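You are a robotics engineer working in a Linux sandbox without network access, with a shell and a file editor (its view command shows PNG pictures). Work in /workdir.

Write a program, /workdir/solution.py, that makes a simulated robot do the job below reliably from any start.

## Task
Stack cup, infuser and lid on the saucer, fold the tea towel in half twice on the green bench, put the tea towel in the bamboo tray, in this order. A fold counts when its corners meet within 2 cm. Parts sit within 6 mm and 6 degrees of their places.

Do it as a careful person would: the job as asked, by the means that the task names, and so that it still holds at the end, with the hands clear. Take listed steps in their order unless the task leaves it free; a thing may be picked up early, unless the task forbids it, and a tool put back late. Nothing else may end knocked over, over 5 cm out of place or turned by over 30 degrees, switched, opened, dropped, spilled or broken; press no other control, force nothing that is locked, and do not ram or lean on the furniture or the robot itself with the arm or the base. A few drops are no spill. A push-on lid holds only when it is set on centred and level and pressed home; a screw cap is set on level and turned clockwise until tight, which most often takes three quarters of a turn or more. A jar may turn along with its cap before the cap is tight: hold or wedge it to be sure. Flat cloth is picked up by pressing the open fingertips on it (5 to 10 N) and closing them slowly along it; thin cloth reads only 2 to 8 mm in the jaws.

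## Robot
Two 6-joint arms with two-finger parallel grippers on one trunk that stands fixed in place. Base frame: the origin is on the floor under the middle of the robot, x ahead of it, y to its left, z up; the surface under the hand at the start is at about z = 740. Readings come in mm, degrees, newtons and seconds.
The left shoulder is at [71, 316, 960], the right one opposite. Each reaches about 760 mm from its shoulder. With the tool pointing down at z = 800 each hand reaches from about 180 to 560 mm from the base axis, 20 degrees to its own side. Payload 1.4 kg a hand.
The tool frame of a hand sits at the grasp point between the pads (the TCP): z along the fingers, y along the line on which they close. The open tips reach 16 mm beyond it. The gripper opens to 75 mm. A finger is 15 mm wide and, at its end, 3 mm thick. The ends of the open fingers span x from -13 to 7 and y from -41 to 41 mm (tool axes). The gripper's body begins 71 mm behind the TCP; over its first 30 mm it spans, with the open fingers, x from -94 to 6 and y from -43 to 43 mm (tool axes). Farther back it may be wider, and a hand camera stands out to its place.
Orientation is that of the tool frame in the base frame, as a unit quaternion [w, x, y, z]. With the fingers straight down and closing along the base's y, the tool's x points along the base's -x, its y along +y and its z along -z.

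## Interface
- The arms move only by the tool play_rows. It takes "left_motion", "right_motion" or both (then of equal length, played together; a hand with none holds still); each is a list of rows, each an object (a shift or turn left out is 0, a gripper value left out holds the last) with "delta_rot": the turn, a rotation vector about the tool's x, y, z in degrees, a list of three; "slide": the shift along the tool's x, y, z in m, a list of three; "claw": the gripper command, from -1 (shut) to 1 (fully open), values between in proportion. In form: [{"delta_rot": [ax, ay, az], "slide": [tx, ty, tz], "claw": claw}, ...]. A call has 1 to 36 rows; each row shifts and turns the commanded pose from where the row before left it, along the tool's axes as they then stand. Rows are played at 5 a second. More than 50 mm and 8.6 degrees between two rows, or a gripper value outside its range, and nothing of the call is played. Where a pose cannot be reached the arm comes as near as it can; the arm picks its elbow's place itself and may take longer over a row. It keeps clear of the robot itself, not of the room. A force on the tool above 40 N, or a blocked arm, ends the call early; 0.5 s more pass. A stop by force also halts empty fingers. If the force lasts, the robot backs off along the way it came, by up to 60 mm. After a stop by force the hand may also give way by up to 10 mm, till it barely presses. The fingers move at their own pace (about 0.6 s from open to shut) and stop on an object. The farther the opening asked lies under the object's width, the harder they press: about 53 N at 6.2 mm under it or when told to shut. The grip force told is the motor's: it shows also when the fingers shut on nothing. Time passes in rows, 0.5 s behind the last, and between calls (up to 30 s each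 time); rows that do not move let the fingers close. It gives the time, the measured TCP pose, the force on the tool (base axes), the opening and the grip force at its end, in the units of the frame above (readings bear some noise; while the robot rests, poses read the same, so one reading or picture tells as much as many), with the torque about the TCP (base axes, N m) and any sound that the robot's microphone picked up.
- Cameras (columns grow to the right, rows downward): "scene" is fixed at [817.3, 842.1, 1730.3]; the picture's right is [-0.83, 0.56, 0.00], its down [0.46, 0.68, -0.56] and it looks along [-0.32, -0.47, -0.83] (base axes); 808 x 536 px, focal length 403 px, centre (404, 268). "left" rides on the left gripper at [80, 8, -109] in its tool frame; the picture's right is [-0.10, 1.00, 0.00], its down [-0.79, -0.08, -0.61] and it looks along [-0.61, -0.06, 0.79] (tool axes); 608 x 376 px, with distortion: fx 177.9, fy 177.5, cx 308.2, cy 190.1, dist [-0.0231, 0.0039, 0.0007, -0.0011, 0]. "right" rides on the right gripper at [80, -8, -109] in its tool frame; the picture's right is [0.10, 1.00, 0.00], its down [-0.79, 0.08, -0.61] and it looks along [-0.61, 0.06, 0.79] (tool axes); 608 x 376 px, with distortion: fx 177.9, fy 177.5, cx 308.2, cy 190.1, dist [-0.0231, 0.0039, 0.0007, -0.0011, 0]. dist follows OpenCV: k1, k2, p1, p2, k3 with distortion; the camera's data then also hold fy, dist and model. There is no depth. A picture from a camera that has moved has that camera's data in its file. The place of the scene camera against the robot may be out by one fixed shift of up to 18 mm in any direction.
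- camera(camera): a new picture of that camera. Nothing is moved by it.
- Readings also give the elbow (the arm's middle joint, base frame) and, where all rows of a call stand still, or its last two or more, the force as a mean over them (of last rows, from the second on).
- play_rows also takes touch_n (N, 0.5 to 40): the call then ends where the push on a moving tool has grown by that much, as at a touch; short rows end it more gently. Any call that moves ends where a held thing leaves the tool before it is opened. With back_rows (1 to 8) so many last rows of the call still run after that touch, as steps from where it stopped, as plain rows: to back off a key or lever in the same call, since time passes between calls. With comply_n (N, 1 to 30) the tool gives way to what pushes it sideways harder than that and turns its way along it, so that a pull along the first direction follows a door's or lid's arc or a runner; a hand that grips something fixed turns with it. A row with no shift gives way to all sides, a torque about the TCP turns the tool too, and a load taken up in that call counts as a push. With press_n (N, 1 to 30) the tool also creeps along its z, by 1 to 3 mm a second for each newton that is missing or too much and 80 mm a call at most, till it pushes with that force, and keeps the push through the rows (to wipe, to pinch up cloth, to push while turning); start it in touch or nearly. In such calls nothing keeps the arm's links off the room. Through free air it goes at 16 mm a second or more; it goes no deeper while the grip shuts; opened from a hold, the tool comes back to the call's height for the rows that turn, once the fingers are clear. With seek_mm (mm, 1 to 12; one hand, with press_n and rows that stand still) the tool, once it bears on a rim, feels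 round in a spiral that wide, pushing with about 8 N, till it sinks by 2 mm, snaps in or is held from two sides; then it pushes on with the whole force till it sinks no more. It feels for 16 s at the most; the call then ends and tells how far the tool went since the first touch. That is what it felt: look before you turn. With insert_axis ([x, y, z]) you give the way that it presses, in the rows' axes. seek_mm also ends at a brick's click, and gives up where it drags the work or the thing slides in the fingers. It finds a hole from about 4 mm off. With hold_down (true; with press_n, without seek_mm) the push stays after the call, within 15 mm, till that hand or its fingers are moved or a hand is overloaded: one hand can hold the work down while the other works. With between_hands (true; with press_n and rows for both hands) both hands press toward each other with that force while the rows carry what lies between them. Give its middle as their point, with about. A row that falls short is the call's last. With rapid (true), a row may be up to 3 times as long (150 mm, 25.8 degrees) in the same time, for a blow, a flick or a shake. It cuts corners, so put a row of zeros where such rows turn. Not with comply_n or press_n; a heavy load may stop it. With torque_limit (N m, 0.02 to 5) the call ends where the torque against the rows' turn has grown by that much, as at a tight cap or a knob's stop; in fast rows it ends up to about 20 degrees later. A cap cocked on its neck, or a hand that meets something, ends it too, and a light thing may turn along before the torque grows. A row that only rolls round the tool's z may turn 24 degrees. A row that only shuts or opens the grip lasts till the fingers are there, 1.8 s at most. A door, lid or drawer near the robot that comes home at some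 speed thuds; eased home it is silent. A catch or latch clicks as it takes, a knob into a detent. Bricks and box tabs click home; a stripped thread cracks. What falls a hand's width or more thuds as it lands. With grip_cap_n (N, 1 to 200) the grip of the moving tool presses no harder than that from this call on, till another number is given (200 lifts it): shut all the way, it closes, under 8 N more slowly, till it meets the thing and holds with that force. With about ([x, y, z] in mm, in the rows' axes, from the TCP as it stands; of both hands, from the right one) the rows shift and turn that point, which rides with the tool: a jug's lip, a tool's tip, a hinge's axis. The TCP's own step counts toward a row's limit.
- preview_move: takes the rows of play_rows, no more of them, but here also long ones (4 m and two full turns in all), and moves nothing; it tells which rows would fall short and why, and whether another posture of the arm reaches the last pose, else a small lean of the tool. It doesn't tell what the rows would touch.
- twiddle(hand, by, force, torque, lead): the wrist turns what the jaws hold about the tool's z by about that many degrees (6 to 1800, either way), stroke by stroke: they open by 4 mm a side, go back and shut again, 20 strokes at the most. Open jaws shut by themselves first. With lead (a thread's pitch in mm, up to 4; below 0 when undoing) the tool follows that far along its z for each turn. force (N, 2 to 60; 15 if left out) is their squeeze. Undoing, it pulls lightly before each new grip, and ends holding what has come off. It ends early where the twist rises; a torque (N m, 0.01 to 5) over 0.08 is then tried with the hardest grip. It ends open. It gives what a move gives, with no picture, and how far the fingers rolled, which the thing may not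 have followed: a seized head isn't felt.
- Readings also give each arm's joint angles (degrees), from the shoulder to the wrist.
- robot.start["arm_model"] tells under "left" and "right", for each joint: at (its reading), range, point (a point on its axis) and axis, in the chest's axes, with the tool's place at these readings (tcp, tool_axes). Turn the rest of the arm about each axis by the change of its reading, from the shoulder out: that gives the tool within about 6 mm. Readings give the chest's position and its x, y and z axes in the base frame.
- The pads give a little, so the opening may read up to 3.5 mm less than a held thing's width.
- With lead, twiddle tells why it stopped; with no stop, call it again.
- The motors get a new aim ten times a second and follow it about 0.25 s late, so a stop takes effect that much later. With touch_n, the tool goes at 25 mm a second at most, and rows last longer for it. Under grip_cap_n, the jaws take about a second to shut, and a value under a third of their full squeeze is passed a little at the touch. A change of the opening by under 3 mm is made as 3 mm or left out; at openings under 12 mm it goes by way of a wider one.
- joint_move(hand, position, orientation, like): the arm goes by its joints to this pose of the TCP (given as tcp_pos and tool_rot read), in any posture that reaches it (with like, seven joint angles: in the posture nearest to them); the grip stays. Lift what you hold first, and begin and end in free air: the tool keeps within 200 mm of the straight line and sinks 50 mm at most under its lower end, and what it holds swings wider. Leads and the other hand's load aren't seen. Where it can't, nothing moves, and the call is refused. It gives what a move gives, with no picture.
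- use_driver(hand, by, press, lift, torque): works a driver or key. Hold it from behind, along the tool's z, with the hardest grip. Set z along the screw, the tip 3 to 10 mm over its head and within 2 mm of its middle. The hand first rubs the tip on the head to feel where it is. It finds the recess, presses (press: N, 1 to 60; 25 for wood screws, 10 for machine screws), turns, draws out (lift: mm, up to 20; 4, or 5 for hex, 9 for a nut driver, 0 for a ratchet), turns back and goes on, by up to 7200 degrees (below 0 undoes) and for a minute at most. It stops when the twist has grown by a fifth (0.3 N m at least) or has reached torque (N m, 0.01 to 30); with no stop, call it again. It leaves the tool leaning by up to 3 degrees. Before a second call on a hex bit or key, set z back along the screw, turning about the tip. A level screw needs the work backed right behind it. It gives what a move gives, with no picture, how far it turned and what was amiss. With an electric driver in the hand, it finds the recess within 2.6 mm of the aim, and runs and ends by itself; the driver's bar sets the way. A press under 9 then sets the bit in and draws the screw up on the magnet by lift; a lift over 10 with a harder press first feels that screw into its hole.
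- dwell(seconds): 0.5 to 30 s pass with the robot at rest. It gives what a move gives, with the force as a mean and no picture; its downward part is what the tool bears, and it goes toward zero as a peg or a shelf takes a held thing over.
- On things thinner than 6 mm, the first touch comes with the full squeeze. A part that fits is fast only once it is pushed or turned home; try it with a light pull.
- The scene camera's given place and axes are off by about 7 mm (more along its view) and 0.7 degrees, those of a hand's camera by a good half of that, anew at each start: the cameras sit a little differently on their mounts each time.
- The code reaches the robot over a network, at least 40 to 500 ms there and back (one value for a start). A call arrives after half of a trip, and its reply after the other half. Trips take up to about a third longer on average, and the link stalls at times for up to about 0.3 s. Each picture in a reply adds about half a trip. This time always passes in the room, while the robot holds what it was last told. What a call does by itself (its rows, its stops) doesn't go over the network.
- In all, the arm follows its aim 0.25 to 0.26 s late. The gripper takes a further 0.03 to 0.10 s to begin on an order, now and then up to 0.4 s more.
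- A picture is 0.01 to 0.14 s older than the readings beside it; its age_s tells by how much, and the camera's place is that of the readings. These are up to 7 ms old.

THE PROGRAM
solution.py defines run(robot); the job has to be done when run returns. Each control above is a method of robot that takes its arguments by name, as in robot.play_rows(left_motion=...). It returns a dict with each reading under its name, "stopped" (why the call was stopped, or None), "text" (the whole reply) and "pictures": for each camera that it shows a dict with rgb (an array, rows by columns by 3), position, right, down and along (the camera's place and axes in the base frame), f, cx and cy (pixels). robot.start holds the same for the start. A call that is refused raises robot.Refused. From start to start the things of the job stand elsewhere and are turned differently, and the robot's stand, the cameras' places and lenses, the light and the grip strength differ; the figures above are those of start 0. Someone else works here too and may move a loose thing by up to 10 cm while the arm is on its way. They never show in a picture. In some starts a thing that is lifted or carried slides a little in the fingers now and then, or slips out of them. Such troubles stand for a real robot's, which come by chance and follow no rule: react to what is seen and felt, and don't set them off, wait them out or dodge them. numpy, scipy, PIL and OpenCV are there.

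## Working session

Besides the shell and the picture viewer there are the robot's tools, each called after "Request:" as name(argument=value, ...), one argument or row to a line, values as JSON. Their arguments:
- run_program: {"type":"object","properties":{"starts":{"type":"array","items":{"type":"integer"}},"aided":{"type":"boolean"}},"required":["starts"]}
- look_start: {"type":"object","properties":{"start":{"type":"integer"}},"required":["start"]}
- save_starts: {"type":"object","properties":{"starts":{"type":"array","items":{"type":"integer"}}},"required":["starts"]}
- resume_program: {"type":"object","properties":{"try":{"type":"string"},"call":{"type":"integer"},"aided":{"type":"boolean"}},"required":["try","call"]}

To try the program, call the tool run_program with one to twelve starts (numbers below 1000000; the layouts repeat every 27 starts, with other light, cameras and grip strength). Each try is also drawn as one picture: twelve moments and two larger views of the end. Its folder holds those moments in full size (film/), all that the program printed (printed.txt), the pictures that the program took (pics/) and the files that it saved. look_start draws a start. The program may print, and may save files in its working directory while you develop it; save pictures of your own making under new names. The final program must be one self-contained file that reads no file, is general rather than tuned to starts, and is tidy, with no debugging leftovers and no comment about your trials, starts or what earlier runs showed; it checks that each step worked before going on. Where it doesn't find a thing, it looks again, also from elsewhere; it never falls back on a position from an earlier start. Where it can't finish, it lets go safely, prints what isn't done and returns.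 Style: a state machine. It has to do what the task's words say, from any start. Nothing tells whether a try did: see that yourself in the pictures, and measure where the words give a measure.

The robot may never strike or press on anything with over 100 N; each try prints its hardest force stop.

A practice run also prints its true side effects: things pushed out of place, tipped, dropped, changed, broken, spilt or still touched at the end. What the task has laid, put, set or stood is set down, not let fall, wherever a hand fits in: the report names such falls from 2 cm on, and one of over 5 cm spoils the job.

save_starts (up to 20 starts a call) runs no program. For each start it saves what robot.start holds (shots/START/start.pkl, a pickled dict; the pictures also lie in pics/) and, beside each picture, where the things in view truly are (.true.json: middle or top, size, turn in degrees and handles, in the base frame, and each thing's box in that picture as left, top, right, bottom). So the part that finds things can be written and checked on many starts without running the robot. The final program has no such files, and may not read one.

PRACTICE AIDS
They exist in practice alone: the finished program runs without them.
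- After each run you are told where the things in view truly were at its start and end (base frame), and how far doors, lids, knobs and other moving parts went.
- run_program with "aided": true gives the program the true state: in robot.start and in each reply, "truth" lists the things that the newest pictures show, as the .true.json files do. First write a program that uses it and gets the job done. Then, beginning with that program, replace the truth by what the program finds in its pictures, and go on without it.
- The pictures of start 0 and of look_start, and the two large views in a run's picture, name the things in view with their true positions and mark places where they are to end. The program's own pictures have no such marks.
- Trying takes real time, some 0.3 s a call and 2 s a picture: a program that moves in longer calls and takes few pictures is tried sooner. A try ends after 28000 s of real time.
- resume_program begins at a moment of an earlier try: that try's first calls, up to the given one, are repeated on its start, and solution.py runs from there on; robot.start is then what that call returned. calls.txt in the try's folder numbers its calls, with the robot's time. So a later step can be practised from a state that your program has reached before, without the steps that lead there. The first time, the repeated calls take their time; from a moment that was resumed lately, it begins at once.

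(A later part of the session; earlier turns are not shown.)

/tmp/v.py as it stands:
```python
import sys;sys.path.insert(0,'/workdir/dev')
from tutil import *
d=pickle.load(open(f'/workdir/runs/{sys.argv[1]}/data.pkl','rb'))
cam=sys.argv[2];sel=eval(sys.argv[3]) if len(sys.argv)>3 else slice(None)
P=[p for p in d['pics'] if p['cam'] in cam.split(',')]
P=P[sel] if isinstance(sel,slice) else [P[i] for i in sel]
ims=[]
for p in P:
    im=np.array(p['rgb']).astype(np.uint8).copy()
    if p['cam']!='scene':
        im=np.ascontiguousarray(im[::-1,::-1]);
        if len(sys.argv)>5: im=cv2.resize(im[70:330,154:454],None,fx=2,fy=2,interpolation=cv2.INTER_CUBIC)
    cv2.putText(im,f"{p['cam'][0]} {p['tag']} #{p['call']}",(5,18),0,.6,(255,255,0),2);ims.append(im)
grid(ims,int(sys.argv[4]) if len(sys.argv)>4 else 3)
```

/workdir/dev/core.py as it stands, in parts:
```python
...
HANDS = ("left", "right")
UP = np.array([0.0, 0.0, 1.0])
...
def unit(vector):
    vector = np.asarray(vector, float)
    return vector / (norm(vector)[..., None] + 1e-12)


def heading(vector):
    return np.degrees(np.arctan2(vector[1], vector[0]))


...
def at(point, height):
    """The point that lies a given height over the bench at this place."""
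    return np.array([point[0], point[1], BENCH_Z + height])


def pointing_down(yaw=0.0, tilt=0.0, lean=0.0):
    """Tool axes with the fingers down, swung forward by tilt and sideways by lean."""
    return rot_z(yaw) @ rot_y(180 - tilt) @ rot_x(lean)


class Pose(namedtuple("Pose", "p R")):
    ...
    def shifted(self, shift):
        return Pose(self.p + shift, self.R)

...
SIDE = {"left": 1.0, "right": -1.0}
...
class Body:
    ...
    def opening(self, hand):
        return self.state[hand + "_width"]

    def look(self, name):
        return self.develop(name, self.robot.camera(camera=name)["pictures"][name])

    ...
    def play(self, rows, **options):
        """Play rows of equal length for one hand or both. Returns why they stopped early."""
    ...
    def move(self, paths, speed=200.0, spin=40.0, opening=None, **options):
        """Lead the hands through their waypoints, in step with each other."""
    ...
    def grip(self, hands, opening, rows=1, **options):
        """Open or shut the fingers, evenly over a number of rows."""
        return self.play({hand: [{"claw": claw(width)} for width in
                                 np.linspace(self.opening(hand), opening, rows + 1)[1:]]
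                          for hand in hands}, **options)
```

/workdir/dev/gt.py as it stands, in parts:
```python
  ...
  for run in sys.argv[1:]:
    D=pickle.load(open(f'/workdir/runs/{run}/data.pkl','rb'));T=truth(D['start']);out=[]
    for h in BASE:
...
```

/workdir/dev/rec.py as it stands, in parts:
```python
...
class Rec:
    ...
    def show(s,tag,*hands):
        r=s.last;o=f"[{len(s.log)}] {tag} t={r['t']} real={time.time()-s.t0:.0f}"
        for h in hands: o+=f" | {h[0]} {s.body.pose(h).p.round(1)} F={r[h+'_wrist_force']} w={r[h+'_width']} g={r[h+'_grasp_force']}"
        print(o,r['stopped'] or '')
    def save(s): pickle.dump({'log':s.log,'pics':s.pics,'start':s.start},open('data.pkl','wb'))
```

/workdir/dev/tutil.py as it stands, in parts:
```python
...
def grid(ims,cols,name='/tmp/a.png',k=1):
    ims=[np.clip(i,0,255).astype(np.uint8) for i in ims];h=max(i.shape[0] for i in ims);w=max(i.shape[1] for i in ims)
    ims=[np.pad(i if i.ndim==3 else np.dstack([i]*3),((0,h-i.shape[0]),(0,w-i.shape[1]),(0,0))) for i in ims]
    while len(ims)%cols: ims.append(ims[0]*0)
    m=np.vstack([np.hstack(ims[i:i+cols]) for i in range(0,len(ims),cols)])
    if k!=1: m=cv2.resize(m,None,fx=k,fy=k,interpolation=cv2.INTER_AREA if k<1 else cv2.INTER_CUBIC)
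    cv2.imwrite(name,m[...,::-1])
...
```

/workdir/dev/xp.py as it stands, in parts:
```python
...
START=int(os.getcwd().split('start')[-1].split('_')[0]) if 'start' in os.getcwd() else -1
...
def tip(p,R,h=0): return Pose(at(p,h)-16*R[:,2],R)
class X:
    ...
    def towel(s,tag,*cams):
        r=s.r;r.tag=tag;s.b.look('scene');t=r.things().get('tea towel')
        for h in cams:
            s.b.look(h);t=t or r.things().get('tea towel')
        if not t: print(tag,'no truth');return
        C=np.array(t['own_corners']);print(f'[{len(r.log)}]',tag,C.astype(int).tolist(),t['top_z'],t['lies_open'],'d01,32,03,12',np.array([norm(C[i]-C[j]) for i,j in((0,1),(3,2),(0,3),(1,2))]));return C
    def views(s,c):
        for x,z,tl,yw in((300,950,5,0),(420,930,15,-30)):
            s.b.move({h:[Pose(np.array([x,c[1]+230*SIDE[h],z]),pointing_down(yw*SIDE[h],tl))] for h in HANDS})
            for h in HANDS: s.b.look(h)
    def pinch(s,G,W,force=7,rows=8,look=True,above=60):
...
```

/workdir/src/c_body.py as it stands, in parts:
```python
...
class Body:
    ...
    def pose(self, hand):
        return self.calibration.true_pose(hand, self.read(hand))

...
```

Request:
run_program(
  starts=[0,5],
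  aided=true,
)

```text
start 0: the program ran to its end; ended at 51 s after 47 calls; force stops 0; side effects: none; picture: runs/006_start0/film.png
truly, at the start (base frame, mm): saucer middle [477.0, 398.0, 748.0], turned -87.0 degrees; infuser cup middle [308.0, 425.0, 776.0], turned 109.0 degrees; steel infuser middle [432.0, 558.0, 769.0], turned 110.0 degrees; cup lid middle [693.0, 327.0, 755.0], turned -67.0 degrees; tea towel middle [421.0, 46.0, 741.0], its own corners [[256.0, -173.0, 741.0], [566.0, -190.0, 741.0], [589.0, 267.0, 741.0], [275.0, 281.0, 743.0]], 99% lying open; green bench top [595.0, 50.0, 740.0], turned -90.0 degrees; linen tray top [445.0, -320.0, 745.0], turned -90.0 degrees; bamboo tray middle [445.0, -320.0, 755.0], turned -90.0 degrees
truly, at the end (base frame, mm): saucer middle [477.0, 398.0, 748.0], turned -87.0 degrees; infuser cup middle [308.0, 425.0, 776.0], turned 109.0 degrees; steel infuser middle [432.0, 558.0, 769.0], turned 110.0 degrees; cup lid middle [693.0, 327.0, 755.0], turned -67.0 degrees; tea towel middle [421.0, 46.0, 741.0], its own corners [[257.0, -173.0, 741.0], [565.0, -190.0, 741.0], [587.0, 268.0, 741.0], [281.0, 282.0, 743.0]], 98% lying open; green bench top [595.0, 50.0, 740.0], turned -90.0 degrees; bamboo tray middle [445.0, -320.0, 755.0], turned -90.0 degrees
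[1] start [[256, -173, 741], [566, -190, 741], [589, 267, 741], [275, 281, 743]] 752.0 0.99 d01,32,03,12 [310.5 314.3 454.4 457.6]
[14] low t=16.2 real=35 | l [429.8 234.7 765.1] F=[0.5, -0.2, -0.4] w=30.2 g=0.0 | r [ 413.3 -140.6  766.2] F=[-2.9, -2.1, 0.8] w=30.4 g=0.1 
[16] press t=19.6 real=55 | l [430.7 234.5 758.2] F=[-1.8, 0.2, 9.7] w=30.2 g=0.0 | r [ 412.7 -141.6  757.8] F=[-0.3, 0.2, 8.2] w=30.4 g=0.0 
[19] pinch t=23.2 real=83 | l [432.2 235.5 759.2] F=[0.5, -0.6, 2.5] w=13.8 g=1.6 | r [ 411.8 -142.9  759.4] F=[0.8, 1.5, 1.8] w=14.0 g=1.8 stopped in row 4 (left hand): the held thing left the tool; the commanded pose is now the measured one
[20] pinch t=25.5 real=98 | l [434.1 235.9 758.4] F=[1.4, -2.6, 9.2] w=0.0 g=40.5 | r [ 413.1 -143.7  758.1] F=[1.1, 0.2, 9.5] w=0.0 g=41.0 
[23] pinched [[257, -173, 741], [565, -190, 741], [587, 268, 741], [281, 282, 743]] 752.0 0.98 d01,32,03,12 [308.5 306.3 455.6 458.5]
[27] half [[257, -173, 741], [565, -190, 741], [587, 268, 741], [281, 282, 743]] 752.0 0.98 d01,32,03,12 [308.5 306.3 455.6 458.5]
[28] top t=32.9 real=133 | l [431.1 234.3 922.3] F=[0.3, 0.4, -1.7] w=0.0 g=40.8 | r [ 413.8 -141.1  920.2] F=[-2.1, -0.3, -1.3] w=0.0 g=40.6 
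[31] top [[257, -173, 741], [565, -190, 741], [587, 268, 741], [281, 282, 743]] 752.0 0.98 d01,32,03,12 [308.5 306.3 455.6 458.5]
[35] laying [[257, -173, 741], [565, -190, 741], [587, 268, 741], [281, 282, 743]] 752.0 0.98 d01,32,03,12 [308.5 306.3 455.6 458.5]
[36] down t=40.9 real=152 | l [548.4 227.3 762.8] F=[-4.9, 1.1, 1.0] w=0.0 g=40.7 | r [ 533.5 -146.7  765.6] F=[-7.1, -2.1, 0.6] w=0.0 g=40.5 
[39] down [[257, -173, 741], [565, -190, 741], [587, 268, 741], [281, 282, 743]] 752.0 0.98 d01,32,03,12 [308.5 306.3 455.6 458.5]
[43] open [[257, -173, 741], [565, -190, 741], [587, 268, 741], [281, 282, 743]] 752.0 0.98 d01,32,03,12 [308.5 306.3 455.6 458.5]
[44] up t=48.8 real=177 | l [521.6 227.2 830.1] F=[4.2, -0.4, -1.2] w=29.9 g=0.0 | r [ 506.1 -143.1  831.9] F=[5.1, 2.2, -0.9] w=29.9 g=0.1 
[47] up [[257, -173, 741], [565, -190, 741], [587, 268, 741], [281, 282, 743]] 752.0 0.98 d01,32,03,12 [308.5 306.3 455.6 458.5]

start 5: the program ran to its end; ended at 58 s after 39 calls; force stops 0; side effects: none; picture: runs/006_start5/film.png
truly, at the start (base frame, mm): saucer middle [473.0, 415.0, 748.0], turned -103.0 degrees; infuser cup middle [319.0, 376.0, 776.0], turned 65.0 degrees; steel infuser middle [652.0, 495.0, 769.0], turned -136.0 degrees; cup lid middle [688.0, 261.0, 755.0], turned -98.0 degrees; tea towel middle [427.0, 63.0, 741.0], its own corners [[295.0, -177.0, 741.0], [604.0, -150.0, 741.0], [561.0, 306.0, 741.0], [249.0, 275.0, 743.0]], 99% lying open; green bench top [595.0, 50.0, 740.0], turned -90.0 degrees; linen tray top [445.0, -320.0, 745.0], turned -90.0 degrees; bamboo tray middle [445.0, -320.0, 755.0], turned -90.0 degrees
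truly, at the end (base frame, mm): saucer middle [473.0, 415.0, 748.0], turned -103.0 degrees; infuser cup middle [319.0, 376.0, 776.0], turned 65.0 degrees; cup lid middle [688.0, 261.0, 755.0], turned -98.0 degrees; tea towel middle [467.0, 36.0, 746.0], its own corners [[576.0, -139.0, 743.0], [592.0, -156.0, 741.0], [533.0, 296.0, 741.0], [254.0, 146.0, 743.0]], 68% lying open; green bench top [595.0, 50.0, 740.0], turned -90.0 degrees; linen tray top [445.0, -320.0, 745.0], turned -90.0 degrees; bamboo tray middle [445.0, -320.0, 755.0], turned -90.0 degrees
[1] start [[295, -177, 741], [604, -150, 741], [561, 306, 741], [249, 275, 743]] 752.0 0.99 d01,32,03,12 [310.2 313.5 454.3 458. ]
[14] low t=17.3 real=39 | l [265.7 261.6 765.6] F=[0.6, -0.2, -1.4] w=30.0 g=0.0 | r [ 309.2 -161.5  765.4] F=[0.3, 1.4, -0.3] w=30.0 g=0.0 
[16] press t=20.8 real=56 | l [266.8 261.5 758.7] F=[-1.5, -0.9, 7.3] w=30.0 g=0.1 | r [ 310.  -161.7  758.8] F=[-1.4, 0.8, 9.3] w=30.0 g=0.0 
[19] pinch t=29.9 real=116 | l [266.7 263.3 759.7] F=[-0.7, -0.2, 2.8] w=6.7 g=6.4 | r [ 312.9 -161.9  759.9] F=[-0.1, 0.7, 3.9] w=9.6 g=21.3 stopped in row 6 (left hand): the held thing left the tool; the commanded pose is now the measured one
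[20] pinch t=36.4 real=160 | l [266.8 263.6 759. ] F=[-0.3, -3.3, 8.4] w=0.0 g=44.9 | r [ 312.6 -162.6  760.1] F=[0.0, 2.1, 7.6] w=7.8 g=28.5 
[23] pinched [[302, -177, 741], [592, -155, 741], [562, 302, 741], [257, 275, 741]] 759.0 0.96 d01,32,03,12 [290.8 306.2 454.2 458. ]
[24] top t=42.2 real=193 | l [414.3 275.1 875.4] F=[-3.9, 0.7, -0.2] w=0.0 g=44.3 | r [ 456.9 -146.7  873.6] F=[-4.3, -2.2, -1.3] w=1.9 g=58.3 
[27] top [[447, -149, 840], [592, -156, 741], [540, 298, 741], [242, 188, 743]] 872.0 0.75 d01,32,03,12 [175.7 317.7 406.2 457. ]
[28] down t=46.9 real=207 | l [514.4 283.6 799.8] F=[-0.9, -0.8, 1.1] w=0.0 g=44.4 | r [ 545.7 -137.6  801.4] F=[-0.9, 0.1, 0.6] w=1.9 g=57.9 
[31] down [[559, -129, 787], [592, -156, 741], [533, 296, 741], [254, 146, 743]] 821.0 0.64 d01,32,03,12 [ 62.7 316.8 413.  455.8]
[35] open [[576, -139, 743], [592, -156, 741], [533, 296, 741], [254, 146, 743]] 788.0 0.68 d01,32,03,12 [ 23.4 316.8 430.  455.8]
[36] up t=55.5 real=237 | l [485.5 282.  867.9] F=[3.9, 0.3, 0.1] w=30.3 g=0.0 | r [ 521.4 -139.3  868.9] F=[0.4, 0.1, -2.3] w=30.0 g=0.0 
[39] up [[576, -139, 743], [592, -156, 741], [533, 296, 741], [254, 146, 743]] 788.0 0.68 d01,32,03,12 [ 23.4 316.8 430.  455.8]
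```

```bash
cd /workdir; python3 /tmp/v.py 006_start0 left,right 'slice(6,10)' 2 z; cp /tmp/a.png /tmp/b.png;  python3 /tmp/v.py 006_start5 left,right '[6,8,7,9,11,13,15,17]' 4 z; python3 -c "
import cv2,numpy as np
a=cv2.imread('/tmp/a.png');b=cv2.imread('/tmp/b.png');b=np.hstack([b[:520],b[520:]]);cv2.imwrite('/tmp/a.png',cv2.resize(np.vstack([b,a]),None,fx=.7,fy=.7,interpolation=cv2.INTER_AREA))"
```

```text
(no output)
```

View /tmp/a.png

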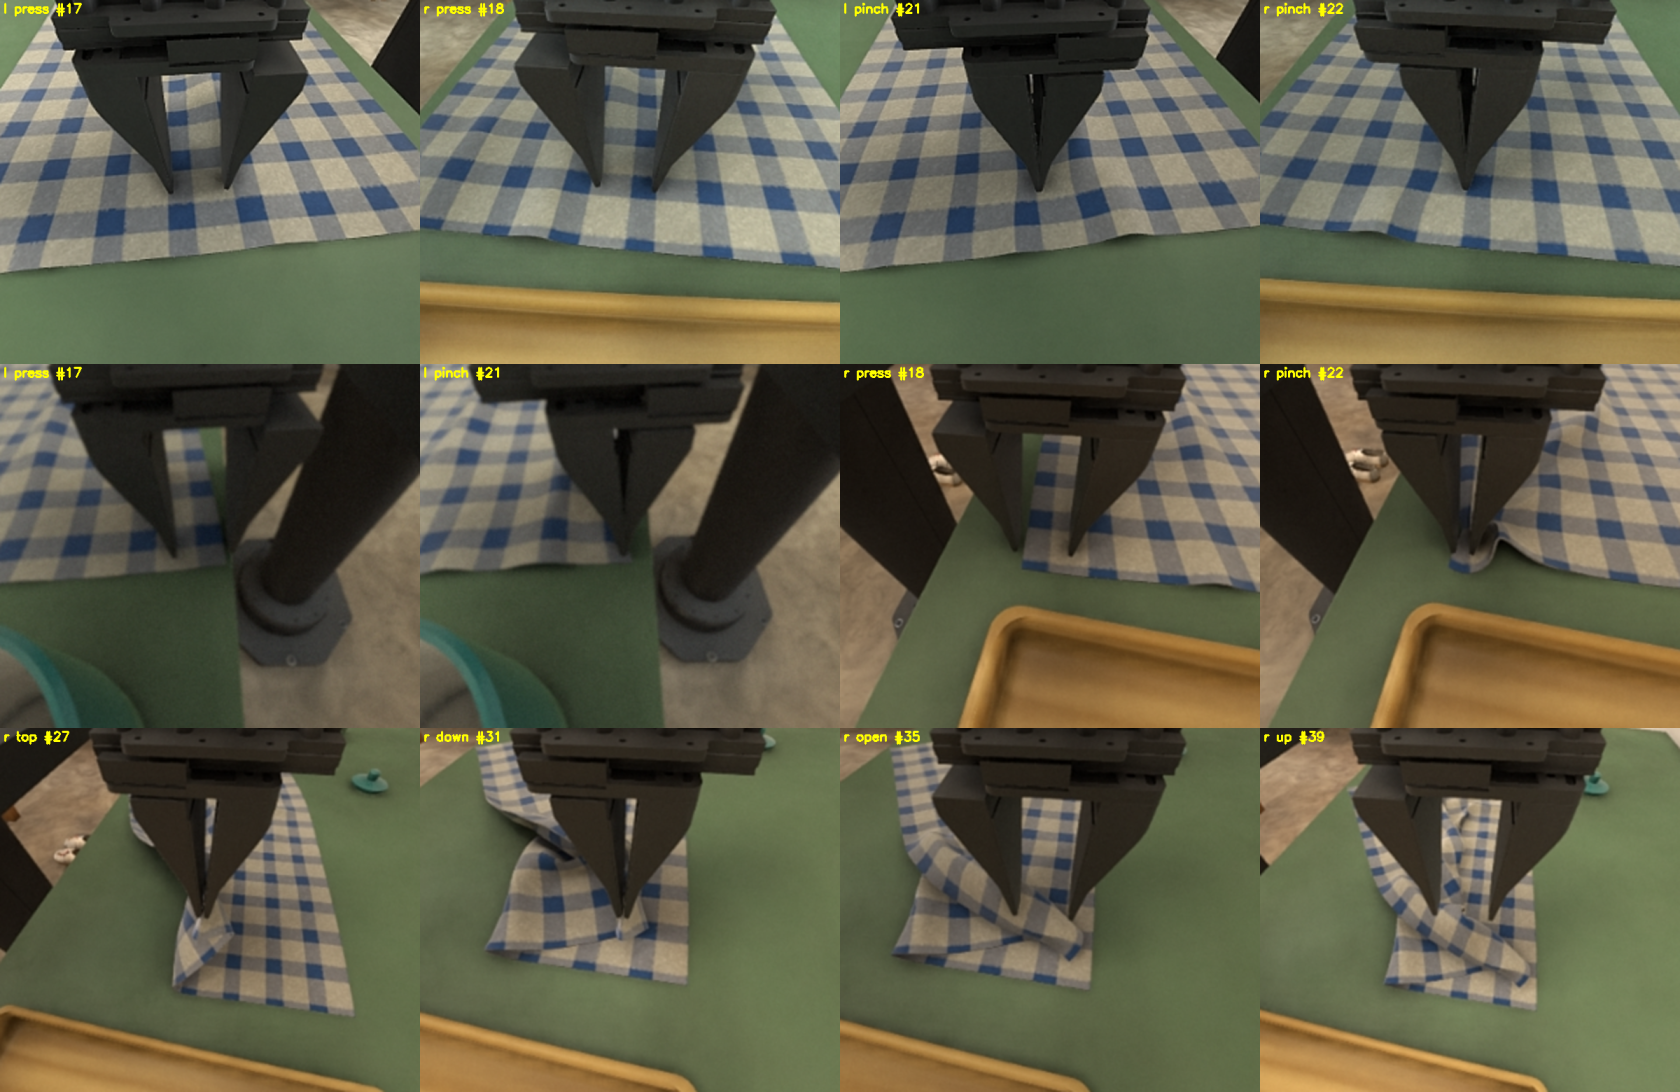

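```bash
cd /workdir; cat > solution.py <<'E'
import sys;sys.path.insert(0,'/workdir/dev')
from xp import *
def run(robot):
    x=X(robot);b,r=x.b,x.r
    try:
        C=x.towel('start');c=C.mean(0);x.views(c)
        ex=unit(C[1]+C[2]-C[0]-C[3]);ex[2]=0;ey=np.cross(UP,ex);yaw=heading(ex)
        if START==0: T=[('left',(40,180),75,0,-90,7,15),('right',(40,-180),75,20,90,7,15),('left',(40,60),50,0,-90,7,15),('right',(40,-60),50,20,90,7,15),('left',(-90,150),50,20,0,7,15),('right',(-90,-150),75,0,0,7,15)]
        else: T=[('left',(40,180),30,25,-90,7,15),('right',(40,-180),50,0,90,4,15),('left',(40,60),50,0,-90,12,15),('right',(40,-60),50,0,90,7,3),('left',(-90,150),50,0,0,7,30),('right',(-90,-150),30,30,0,7,10)]
        for h,(u,v),W,tl,yw,F,rows in T:
            G=tip(c+u*ex+v*ey,pointing_down(yaw+yw,tl));tag=f'W{W} t{tl} y{yw} F{F} n{rows}';r.tag=tag
            b.move({h:[G.shifted(100*UP),G.shifted(10*UP)]},opening=W);b.move({h:[G.shifted(3*UP)]},speed=40)
            ax={'insert_axis':(-UP@G.R).tolist()}
            b.play({h:[{}]*6},press_n=F,**ax);r.show(tag,h)
            for goal in (W/2,0):
                for k in range(4):
                    st=b.grip([h],goal,max(1,int(rows*(b.opening(h)-goal)/W)),press_n=F,**ax);r.show('  ',h)
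                    if not st: break
                b.look(h)
            b.move({h:[G.shifted(25*UP)]},speed=60);r.show('  lifted',h);b.look(h)
            b.move({h:[G.shifted(8*UP)]},speed=60);b.grip([h],W,2)
            b.move({h:[G.shifted(120*UP),Pose(at(c+250*SIDE[h]*ey,170),G.R)]})
    finally: r.save()
E
```

```text
(no output)
```

Request:
run_program(
  starts=[0,10],
  aided=true,
)

```text
start 0: the program ran to its end; ended at 150 s after 79 calls; force stops 0; side effects: none; picture: runs/007_start0/film.png
truly, at the start (base frame, mm): saucer middle [477.0, 398.0, 748.0], turned -87.0 degrees; infuser cup middle [308.0, 425.0, 776.0], turned 109.0 degrees; steel infuser middle [432.0, 558.0, 769.0], turned 110.0 degrees; cup lid middle [693.0, 327.0, 755.0], turned -67.0 degrees; tea towel middle [421.0, 46.0, 741.0], its own corners [[256.0, -173.0, 741.0], [566.0, -190.0, 741.0], [589.0, 267.0, 741.0], [275.0, 281.0, 743.0]], 99% lying open; green bench top [595.0, 50.0, 740.0], turned -90.0 degrees; linen tray top [445.0, -320.0, 745.0], turned -90.0 degrees; bamboo tray middle [445.0, -320.0, 755.0], turned -90.0 degrees
truly, at the end (base frame, mm): saucer middle [477.0, 398.0, 748.0], turned -87.0 degrees; infuser cup middle [308.0, 425.0, 776.0], turned 109.0 degrees; steel infuser middle [432.0, 558.0, 769.0], turned 110.0 degrees; cup lid middle [693.0, 327.0, 755.0], turned -67.0 degrees; tea towel middle [426.0, 49.0, 743.0], its own corners [[271.0, -128.0, 741.0], [536.0, -179.0, 741.0], [580.0, 267.0, 741.0], [284.0, 264.0, 743.0]], 84% lying open; green bench top [595.0, 50.0, 740.0], turned -90.0 degrees; linen tray top [445.0, -320.0, 745.0], turned -90.0 degrees; bamboo tray middle [445.0, -320.0, 755.0],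 turned -90.0 degrees
[1] start [[256, -173, 741], [566, -190, 741], [589, 267, 741], [275, 281, 743]] 752.0 0.99 d01,32,03,12 [310.5 314.3 454.4 457.6]
[10] W75 t0 y-90 F7 n15 t=14.1 real=37 | l [469.9 224.8 757.1] F=[-3.2, -1.0, 9.7] w=74.9 g=0.1 
[11]    t=18.2 real=57 | l [469.6 226.6 757. ] F=[0.7, -2.3, 9.9] w=35.6 g=1.2 
[13]    t=26.3 real=105 | l [469.6 226.1 758.3] F=[-3.2, 0.2, 7.1] w=3.4 g=12.0 
[15]   lifted t=28.1 real=119 | l [470.4 223.3 775.4] F=[0.9, -0.4, -2.7] w=3.4 g=10.9 
[22] W75 t20 y90 F7 n15 t=40.0 real=151 | r [ 453.1 -139.7  759.9] F=[0.7, -2.0, 9.7] w=74.9 g=0.0 
[23]    t=43.8 real=162 | r [ 457.3 -136.9  760.1] F=[-0.6, -0.5, 8.4] w=37.2 g=0.1 
[25]    t=47.1 real=181 | r [ 455.  -136.5  759.8] F=[1.9, 0.5, 9.3] w=2.9 g=52.7 
[27]   lifted t=48.9 real=194 | r [ 448.5 -143.7  774. ] F=[0.4, -0.2, -1.8] w=2.9 g=53.4 
[34] W50 t0 y-90 F7 n15 t=60.1 real=243 | l [464.  106.1 757.2] F=[-1.7, -0.4, 9.6] w=49.9 g=0.2 
[35]    t=63.7 real=265 | l [464.8 106.1 757.2] F=[-0.1, -0.5, 8.3] w=23.9 g=1.1 
[37]    t=67.0 real=285 | l [465.4 106.7 757.7] F=[-3.3, 0.9, 9.2] w=2.6 g=48.1 
[39]   lifted t=68.8 real=293 | l [463.4 103.2 773.3] F=[1.0, -1.3, -2.4] w=2.6 g=47.9 
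[46] W50 t20 y90 F7 n15 t=80.4 real=314 | r [457.3 -20.8 759. ] F=[-4.1, -1.6, 9.1] w=49.9 g=0.1 
[47]    t=82.8 real=319 | r [457.6 -20.  759. ] F=[0.9, 1.3, 9.5] w=23.4 g=1.3 
[49]    t=85.7 real=328 | r [457.7 -18.7 760.3] F=[1.3, 1.5, 8.6] w=2.3 g=43.9 
[51]   lifted t=87.5 real=337 | r [456.7 -23.8 772.3] F=[-0.8, 0.0, -1.0] w=2.3 g=43.8 
[58] W50 t20 y0 F7 n15 t=104.9 real=371 | l [334.7 201.4 760. ] F=[-3.1, -0.1, 8.4] w=50.4 g=0.2 
[59]    t=107.4 real=378 | l [337.  201.2 759.7] F=[-3.6, 0.7, 13.3] w=23.7 g=1.3 
[61]    t=115.7 real=400 | l [339.4 200.  760.1] F=[-0.1, -0.2, 10.1] w=3.9 g=8.6 
[63]   lifted t=117.5 real=407 | l [329.7 201.5 777.8] F=[1.4, 0.9, -1.7] w=3.6 g=5.9 
[70] W75 t0 y0 F7 n15 t=130.3 real=431 | r [322.7 -98.4 758.4] F=[0.4, -0.2, 9.2] w=74.9 g=0.1 
[71]    t=133.9 real=442 | r [320.9 -99.2 758.4] F=[0.5, -0.8, 8.1] w=36.4 g=1.4 
[73]    t=142.0 real=465 | r [321.4 -99.1 758.3] F=[-0.7, -1.3, 8.7] w=3.4 g=5.9 
[75]   lifted t=143.8 real=472 | r [325.1 -98.5 774.8] F=[2.1, 0.7, -1.7] w=3.1 g=5.2

start 10: the program ran to its end; ended at 127 s after 79 calls; force stops 0; side effects: none; picture: runs/007_start10/film.png
truly, at the start (base frame, mm): saucer middle [479.0, 338.0, 748.0], turned -84.0 degrees; infuser cup middle [338.0, 399.0, 776.0], turned -90.0 degrees; steel infuser middle [713.0, 211.0, 769.0], turned -85.0 degrees; cup lid middle [514.0, 471.0, 755.0], turned -59.0 degrees; tea towel middle [443.0, 15.0, 741.0], its own corners [[304.0, -222.0, 741.0], [614.0, -203.0, 741.0], [584.0, 254.0, 741.0], [271.0, 232.0, 743.0]], 99% lying open; green bench top [595.0, 0.0, 740.0], turned -90.0 degrees; linen tray top [445.0, -370.0, 745.0], turned -90.0 degrees; bamboo tray middle [445.0, -370.0, 755.0], turned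 -90.0 degrees
truly, at the end (base frame, mm): saucer middle [479.0, 338.0, 748.0], turned -84.0 degrees; infuser cup middle [338.0, 399.0, 776.0], turned -90.0 degrees; steel infuser middle [713.0, 211.0, 769.0], turned -85.0 degrees; cup lid middle [514.0, 471.0, 755.0], turned -59.0 degrees; tea towel middle [443.0, 7.0, 743.0], its own corners [[319.0, -209.0, 741.0], [577.0, -198.0, 741.0], [574.0, 242.0, 741.0], [264.0, 201.0, 743.0]], 84% lying open; green bench top [595.0, 0.0, 740.0], turned -90.0 degrees; linen tray top [445.0, -370.0, 745.0], turned -90.0 degrees; bamboo tray middle [445.0, -370.0, 755.0], turned -90.0 degrees
[1] start [[304, -222, 741], [614, -203, 741], [584, 254, 741], [271, 232, 743]] 752.0 0.99 d01,32,03,12 [310.6 313.8 455.2 458. ]
[10] W30 t25 y-90 F7 n15 t=12.3 real=34 | l [470.  203.6 759.2] F=[-0.4, 0.8, 8.9] w=30.2 g=0.1 
[11]    t=15.4 real=49 | l [472.1 201.9 759.1] F=[1.7, -0.4, 9.8] w=15.0 g=2.8 
[13]    t=22.7 real=87 | l [472.5 201.2 759.7] F=[0.0, 0.4, 8.5] w=6.7 g=27.3 
[15]   lifted t=24.2 real=95 | l [469.7 205.1 772.2] F=[0.8, 0.1, -1.4] w=6.5 g=26.6 
[22] W50 t0 y90 F4 n15 t=34.9 real=134 | r [ 495.2 -162.7  759.6] F=[-4.4, -0.8, 5.1] w=50.0 g=0.1 
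[23]    t=37.6 real=145 | r [ 496.7 -163.7  759.6] F=[2.5, 1.9, 6.3] w=24.9 g=1.2 
[25]    t=41.5 real=154 | r [ 498.8 -163.7  759. ] F=[1.7, 2.1, 5.7] w=2.1 g=55.6 
[27]   lifted t=43.0 real=159 | r [ 491.9 -160.8  773.5] F=[1.1, 0.3, -1.2] w=2.1 g=56.3 
[34] W50 t0 y-90 F12 n15 t=53.4 real=195 | l [477.5  78.1 755.9] F=[-2.5, 0.5, 12.9] w=50.4 g=0.1 
[35]    t=56.9 real=216 | l [476.4  79.7 756.1] F=[1.7, -3.0, 14.1] w=24.7 g=1.2 
[37]    t=64.9 real=273 | l [478.4  78.9 757.9] F=[-1.6, 0.1, 14.5] w=2.3 g=14.0 
[39]   lifted t=66.4 real=285 | l [477.6  77.7 767.6] F=[-2.1, 1.7, -1.1] w=2.3 g=14.1 
[46] W50 t0 y90 F7 n3 t=77.8 real=303 | r [487.  -42.2 757.6] F=[2.3, 3.6, 9.5] w=50.2 g=0.0 
[47]    t=79.3 real=307 | r [486.5 -43.4 757.7] F=[-5.3, -2.1, 8.0] w=23.6 g=1.0 
[49]    t=81.2 real=313 | r [488.7 -42.1 758.4] F=[-3.8, -2.3, 7.9] w=2.3 g=56.4 
[51]   lifted t=82.7 real=317 | r [485.7 -42.8 770.8] F=[4.6, 3.5, -1.3] w=2.3 g=55.8 
[58] W50 t0 y0 F7 n30 t=93.4 real=334 | l [342.6 158.9 757.7] F=[0.4, 0.8, 9.2] w=50.2 g=0.0 
[59]    t=97.5 real=343 | l [341.8 158.8 757.7] F=[2.9, -0.5, 11.1] w=24.9 g=0.7 
[61]    t=103.2 real=360 | l [340.5 157.1 758. ] F=[-1.7, 1.3, 8.4] w=1.9 g=54.2 
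[63]   lifted t=104.6 real=366 | l [344.1 158.8 774.8] F=[-0.2, 0.1, -2.3] w=1.9 g=54.4 
[70] W30 t30 y0 F7 n10 t=116.5 real=389 | r [ 358.6 -140.6  759. ] F=[-2.8, -0.1, 9.5] w=30.2 g=0.1 
[71]    t=118.4 real=396 | r [ 361.8 -140.4  758.5] F=[-4.1, -2.4, 10.0] w=14.8 g=1.1 
[73]    t=120.5 real=403 | r [ 363.3 -139.8  759.6] F=[-3.5, -2.2, 11.2] w=1.7 g=51.1 
[75]   lifted t=121.9 real=408 | r [ 348.8 -143.8  772.9] F=[0.0, 0.6, -2.0] w=1.7 g=51.3
```

```bash
cd /workdir; cat > /tmp/v2.py <<'E'
import sys;sys.path.insert(0,'/workdir/dev')
from tutil import *
ims=[]
for run in sys.argv[1].split(','):
    d=pickle.load(open(f'/workdir/runs/{run}/data.pkl','rb'))
    P=[p for p in d['pics'] if p['cam'] in sys.argv[2].split(',')];sel=eval(sys.argv[3])
    P=P[sel] if isinstance(sel,slice) else [P[i] for i in sel]
    for p in P:
        im=np.array(p['rgb']).astype(np.uint8)[::-1,::-1]
        im=cv2.resize(im[150:280,225:385],None,fx=2,fy=2,interpolation=cv2.INTER_CUBIC)
        cv2.putText(im,f"{p['cam'][0]} {p['tag']} #{p['call']}",(5,14),0,.5,(255,255,0),1);ims.append(im)
grid(ims,int(sys.argv[4]))
E
python3 /tmp/v2.py 007_start0,007_start10 left,right 'slice(4,None)' 6
```

```text
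(no output)
```

View /tmp/a.png

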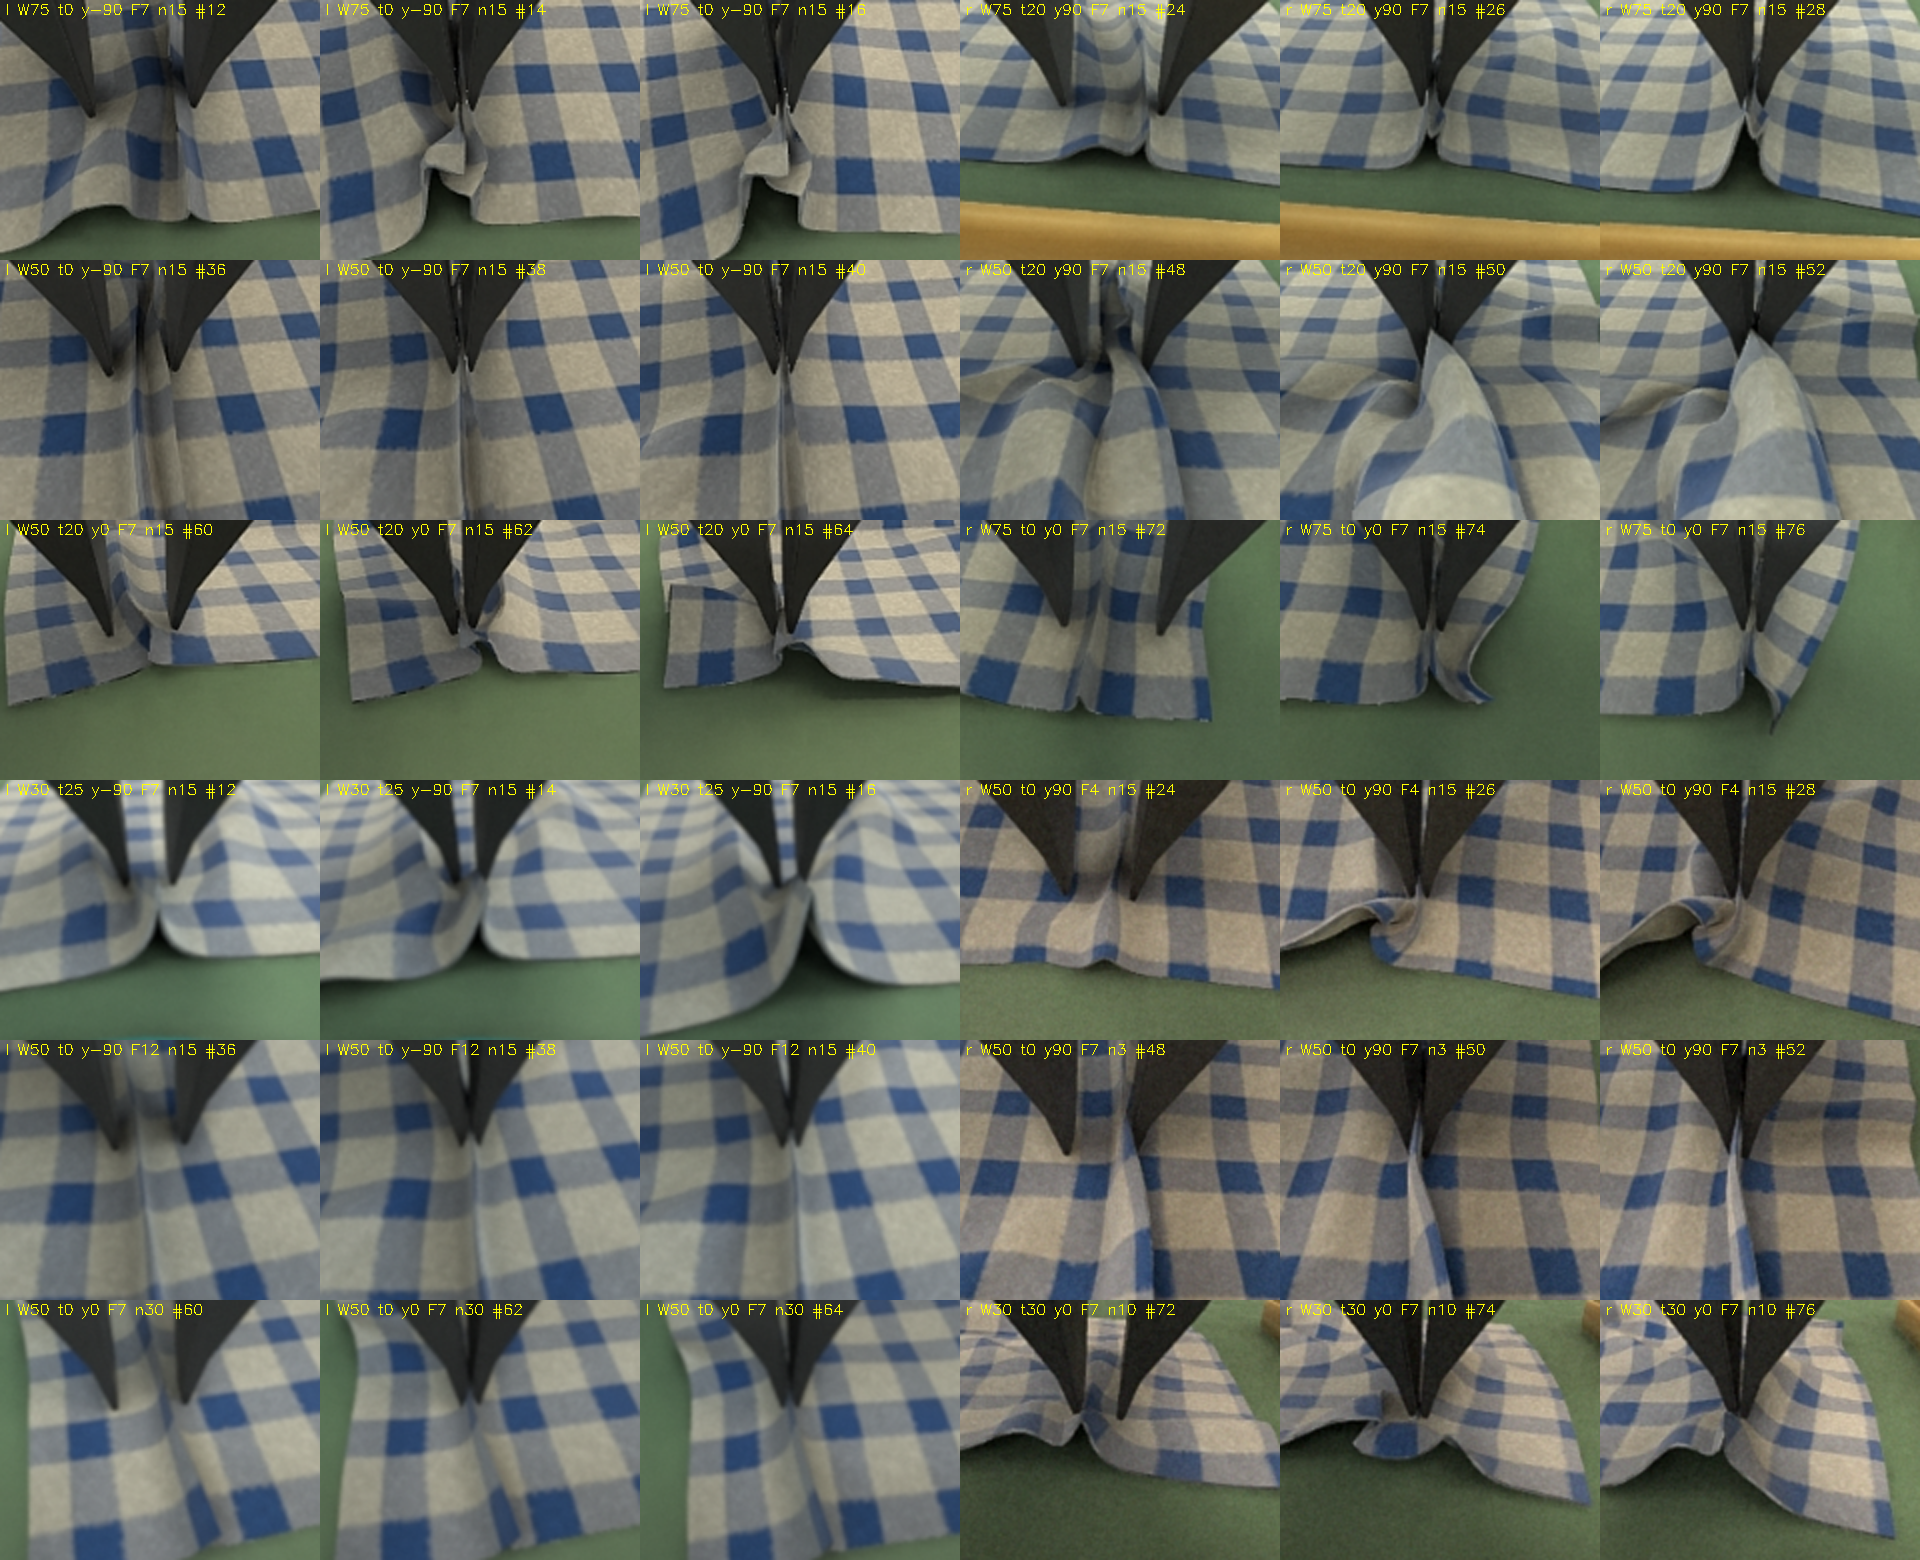

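```bash
cd /workdir
cat > solution.py <<'E'
import sys;sys.path.insert(0,'/workdir/dev')
from xp import *
def run(robot):
    x=X(robot);b,r=x.b,x.r
    try:
        C=x.towel('start');c=C.mean(0);x.views(c)
        ex=unit(C[1]+C[2]-C[0]-C[3]);ex[2]=0;ey=np.cross(UP,ex);yaw=heading(ex)
        far={'right':C[1],'left':C[2]};near={'right':C[0],'left':C[3]}
        W=50;inset=40 if START==0 else 85
        G={h:tip((far[h]+near[h])/2-SIDE[h]*inset*ey,pointing_down(yaw-90*SIDE[h],0)) for h in HANDS}
        x.pinch(G,W,rows=5,look=False);x.towel('pinched',*HANDS)
        b.move({h:[G[h].shifted(150*UP)] for h in HANDS},speed=80);r.show('top',*HANDS);x.towel('top',*HANDS)
        s=1 if START==0 else -1
        b.move({h:[G[h].shifted(165*UP-s*60*ex),G[h].shifted(125*UP-s*40*ex),G[h].shifted(60*UP+s*25*ex)] for h in HANDS},speed=80);x.towel('laying',*HANDS)
        b.move({h:[G[h].shifted(20*UP+s*55*ex),G[h].shifted(8*UP+s*60*ex)] for h in HANDS},speed=80);r.show('down',*HANDS);x.towel('down',*HANDS)
        b.grip(HANDS,W,3)
        b.move({h:[b.pose(h).shifted(70*UP),b.pose(h).shifted(150*UP)] for h in HANDS},speed=120);r.show('up',*HANDS)
        C=x.towel('up',*HANDS)
    finally: r.save()
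E
```

```text
(no output)
```

Request:
run_program(
  starts=[0,10],
  aided=true,
)

```text
start 0: the program ran to its end; ended at 49 s after 37 calls; force stops 0; side effects: none; picture: runs/008_start0/film.png
truly, at the start (base frame, mm): saucer middle [477.0, 398.0, 748.0], turned -87.0 degrees; infuser cup middle [308.0, 425.0, 776.0], turned 109.0 degrees; steel infuser middle [432.0, 558.0, 769.0], turned 110.0 degrees; cup lid middle [693.0, 327.0, 755.0], turned -67.0 degrees; tea towel middle [421.0, 46.0, 741.0], its own corners [[256.0, -173.0, 741.0], [566.0, -190.0, 741.0], [589.0, 267.0, 741.0], [275.0, 281.0, 743.0]], 99% lying open; green bench top [595.0, 50.0, 740.0], turned -90.0 degrees; linen tray top [445.0, -320.0, 745.0], turned -90.0 degrees; bamboo tray middle [445.0, -320.0, 755.0], turned -90.0 degrees
truly, at the end (base frame, mm): saucer middle [477.0, 398.0, 748.0], turned -87.0 degrees; infuser cup middle [308.0, 425.0, 776.0], turned 109.0 degrees; steel infuser middle [432.0, 558.0, 769.0], turned 110.0 degrees; cup lid middle [693.0, 327.0, 755.0], turned -67.0 degrees; tea towel middle [441.0, 46.0, 743.0], its own corners [[356.0, -178.0, 742.0], [361.0, -179.0, 741.0], [381.0, 279.0, 741.0], [374.0, 276.0, 745.0]], 51% lying open; green bench top [595.0, 50.0, 740.0], turned -90.0 degrees; linen tray top [445.0, -320.0, 745.0], turned -90.0 degrees; bamboo tray middle [445.0, -320.0, 755.0], turned -90.0 degrees
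[1] start [[256, -173, 741], [566, -190, 741], [589, 267, 741], [275, 281, 743]] 752.0 0.99 d01,32,03,12 [310.5 314.3 454.4 457.6]
[14] low t=16.1 real=23 | l [429.3 233.6 766.2] F=[-1.1, 0.6, 0.6] w=49.9 g=0.1 | r [ 413.1 -141.6  765.7] F=[0.8, 0.1, -1.0] w=49.9 g=0.1 
[16] press t=19.4 real=32 | l [429.9 234.9 757.7] F=[-2.5, -1.7, 10.4] w=49.9 g=0.1 | r [ 414.2 -142.1  758.2] F=[-1.0, 1.4, 8.9] w=49.9 g=0.0 
[17] pinch t=27.1 real=79 | l [431.1 236.1 757.6] F=[-1.6, -0.6, 8.6] w=2.1 g=53.0 | r [ 413.6 -142.7  758.2] F=[-1.0, -0.8, 7.9] w=2.3 g=7.9 
[20] pinched [[269, -175, 741], [547, -189, 741], [571, 269, 741], [290, 282, 743]] 758.0 0.9 d01,32,03,12 [278.4 281.3 457.5 458.6]
[21] top t=31.7 real=102 | l [429.5 233.3 900.1] F=[-0.5, 0.0, -0.6] w=2.1 g=52.8 | r [ 412.9 -141.3  899. ] F=[-2.0, 0.4, -1.0] w=2.3 g=7.7 
[24] top [[387, -179, 741], [432, -182, 741], [447, 275, 741], [412, 275, 742]] 896.0 0.19 d01,32,03,12 [ 45.1  35.  454.7 457.2]
[28] laying [[355, -178, 742], [361, -179, 741], [381, 279, 741], [373, 276, 745]] 817.0 0.33 d01,32,03,12 [  6.2   9.4 454.4 458.4]
[29] down t=40.6 real=138 | l [490.3 230.7 765.3] F=[-3.4, 1.4, 1.7] w=2.1 g=52.1 | r [ 471.7 -143.5  764.6] F=[-4.4, -1.8, 0.7] w=2.3 g=8.0 
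[32] down [[356, -178, 742], [361, -179, 741], [381, 279, 741], [374, 276, 745]] 770.0 0.44 d01,32,03,12 [  5.2   8.6 454.4 458.4]
[34] up t=46.7 real=159 | l [490.4 230.8 912.2] F=[-1.5, 0.5, -1.7] w=49.9 g=0.2 | r [ 473.9 -143.7  912.2] F=[1.5, 0.2, 0.2] w=50.4 g=0.0 
[37] up [[356, -178, 742], [361, -179, 741], [381, 279, 741], [374, 276, 745]] 768.0 0.51 d01,32,03,12 [  5.2   8.6 454.4 458.4]

start 10: the program ran to its end; ended at 47 s after 38 calls; force stops 0; side effects: none; picture: runs/008_start10/film.png
truly, at the start (base frame, mm): saucer middle [479.0, 338.0, 748.0], turned -84.0 degrees; infuser cup middle [338.0, 399.0, 776.0], turned -90.0 degrees; steel infuser middle [713.0, 211.0, 769.0], turned -85.0 degrees; cup lid middle [514.0, 471.0, 755.0], turned -59.0 degrees; tea towel middle [443.0, 15.0, 741.0], its own corners [[304.0, -222.0, 741.0], [614.0, -203.0, 741.0], [584.0, 254.0, 741.0], [271.0, 232.0, 743.0]], 99% lying open; green bench top [595.0, 0.0, 740.0], turned -90.0 degrees; linen tray top [445.0, -370.0, 745.0], turned -90.0 degrees; bamboo tray middle [445.0, -370.0, 755.0], turned -90.0 degrees
truly, at the end (base frame, mm): saucer middle [479.0, 338.0, 748.0], turned -84.0 degrees; infuser cup middle [338.0, 399.0, 776.0], turned -90.0 degrees; steel infuser middle [713.0, 211.0, 769.0], turned -85.0 degrees; cup lid middle [514.0, 471.0, 755.0], turned -59.0 degrees; tea towel middle [426.0, 15.0, 744.0], its own corners [[450.0, -168.0, 741.0], [527.0, -187.0, 741.0], [487.0, 242.0, 741.0], [455.0, 208.0, 741.0]], 48% lying open; green bench top [595.0, 0.0, 740.0], turned -90.0 degrees; linen tray top [445.0, -370.0, 745.0], turned -90.0 degrees; bamboo tray middle [445.0, -370.0, 755.0], turned -90.0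 degrees
[1] start [[304, -222, 741], [614, -203, 741], [584, 254, 741], [271, 232, 743]] 752.0 0.99 d01,32,03,12 [310.6 313.8 455.2 458. ]
[14] low t=13.8 real=22 | l [433.  158.7 765.3] F=[-0.5, -0.4, 0.1] w=50.0 g=0.1 | r [ 455.9 -127.   767.5] F=[-2.7, -0.7, 1.0] w=50.0 g=0.0 
[16] press t=17.0 real=31 | l [432.6 159.3 757.6] F=[-2.4, 0.4, 9.1] w=50.0 g=0.0 | r [ 452.9 -129.1  757.8] F=[-2.4, -0.1, 6.8] w=50.0 g=0.2 
[17] pinch t=28.6 real=89 | l [433.4 161.1 759.2] F=[-1.3, 0.9, 0.4] w=10.1 g=0.0 | r [ 452.1 -130.1  758.9] F=[2.8, 1.4, 3.1] w=10.3 g=0.1 stopped in row 4 (right hand): the held thing left the tool; the commanded pose is now the measured one
[18] pinch t=29.9 real=94 | l [433.4 161.1 757.7] F=[-2.9, -0.3, 10.4] w=1.9 g=56.0 | r [ 451.3 -129.9  757.7] F=[-3.0, -0.2, 9.5] w=1.9 g=55.5 
[21] pinched [[319, -219, 741], [600, -203, 741], [572, 251, 741], [287, 231, 743]] 760.0 0.91 d01,32,03,12 [281.5 285.7 451.1 454.9]
[22] top t=33.8 real=111 | l [432.6 157.9 898.2] F=[0.0, -0.7, -2.8] w=1.9 g=55.7 | r [ 455.2 -128.4  897.7] F=[-0.7, 0.2, -2.2] w=1.9 g=55.6 
[25] top [[437, -212, 741], [492, -209, 741], [455, 244, 741], [404, 241, 742]] 895.0 0.22 d01,32,03,12 [ 55.1  51.1 454.2 454.5]
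[29] laying [[484, -179, 751], [494, -189, 752], [473, 215, 755], [469, 207, 755]] 923.0 0.1 d01,32,03,12 [ 14.2   8.9 386.3 404.6]
[30] down t=41.3 real=142 | l [374.  153.2 763.3] F=[0.4, -0.9, 0.6] w=1.9 g=55.9 | r [ 393.2 -134.5  765.7] F=[-0.7, -0.5, 1.7] w=1.9 g=56.0 
[33] down [[450, -168, 741], [527, -186, 741], [488, 242, 741], [455, 208, 741]] 779.0 0.41 d01,32,03,12 [ 79.1  47.4 376.  429.8]
[35] up t=46.0 real=160 | l [371.7 156.1 911.7] F=[-0.8, 0.7, -1.5] w=50.0 g=0.0 | r [ 392.6 -133.5  912.3] F=[-1.0, -0.9, -1.4] w=50.0 g=0.1 
[38] up [[450, -168, 741], [527, -187, 741], [487, 242, 741], [455, 208, 741]] 772.0 0.48 d01,32,03,12 [ 79.3  46.7 376.  430.9]
```

```bash
cd /workdir; python3 /tmp/v.py 008_start0 left,right '[6,8,10,12,14,15]' 3; cp /tmp/a.png /tmp/b.png;  python3 /tmp/v.py 008_start10 left,right '[6,8,10,12,14,15]' 3; python3 -c "
import cv2,numpy as np
a=cv2.imread('/tmp/a.png');b=cv2.imread('/tmp/b.png');cv2.imwrite('/tmp/a.png',cv2.resize(np.vstack([b,a]),None,fx=.9,fy=.9,interpolation=cv2.INTER_AREA))"
```

```text
(no output)
```

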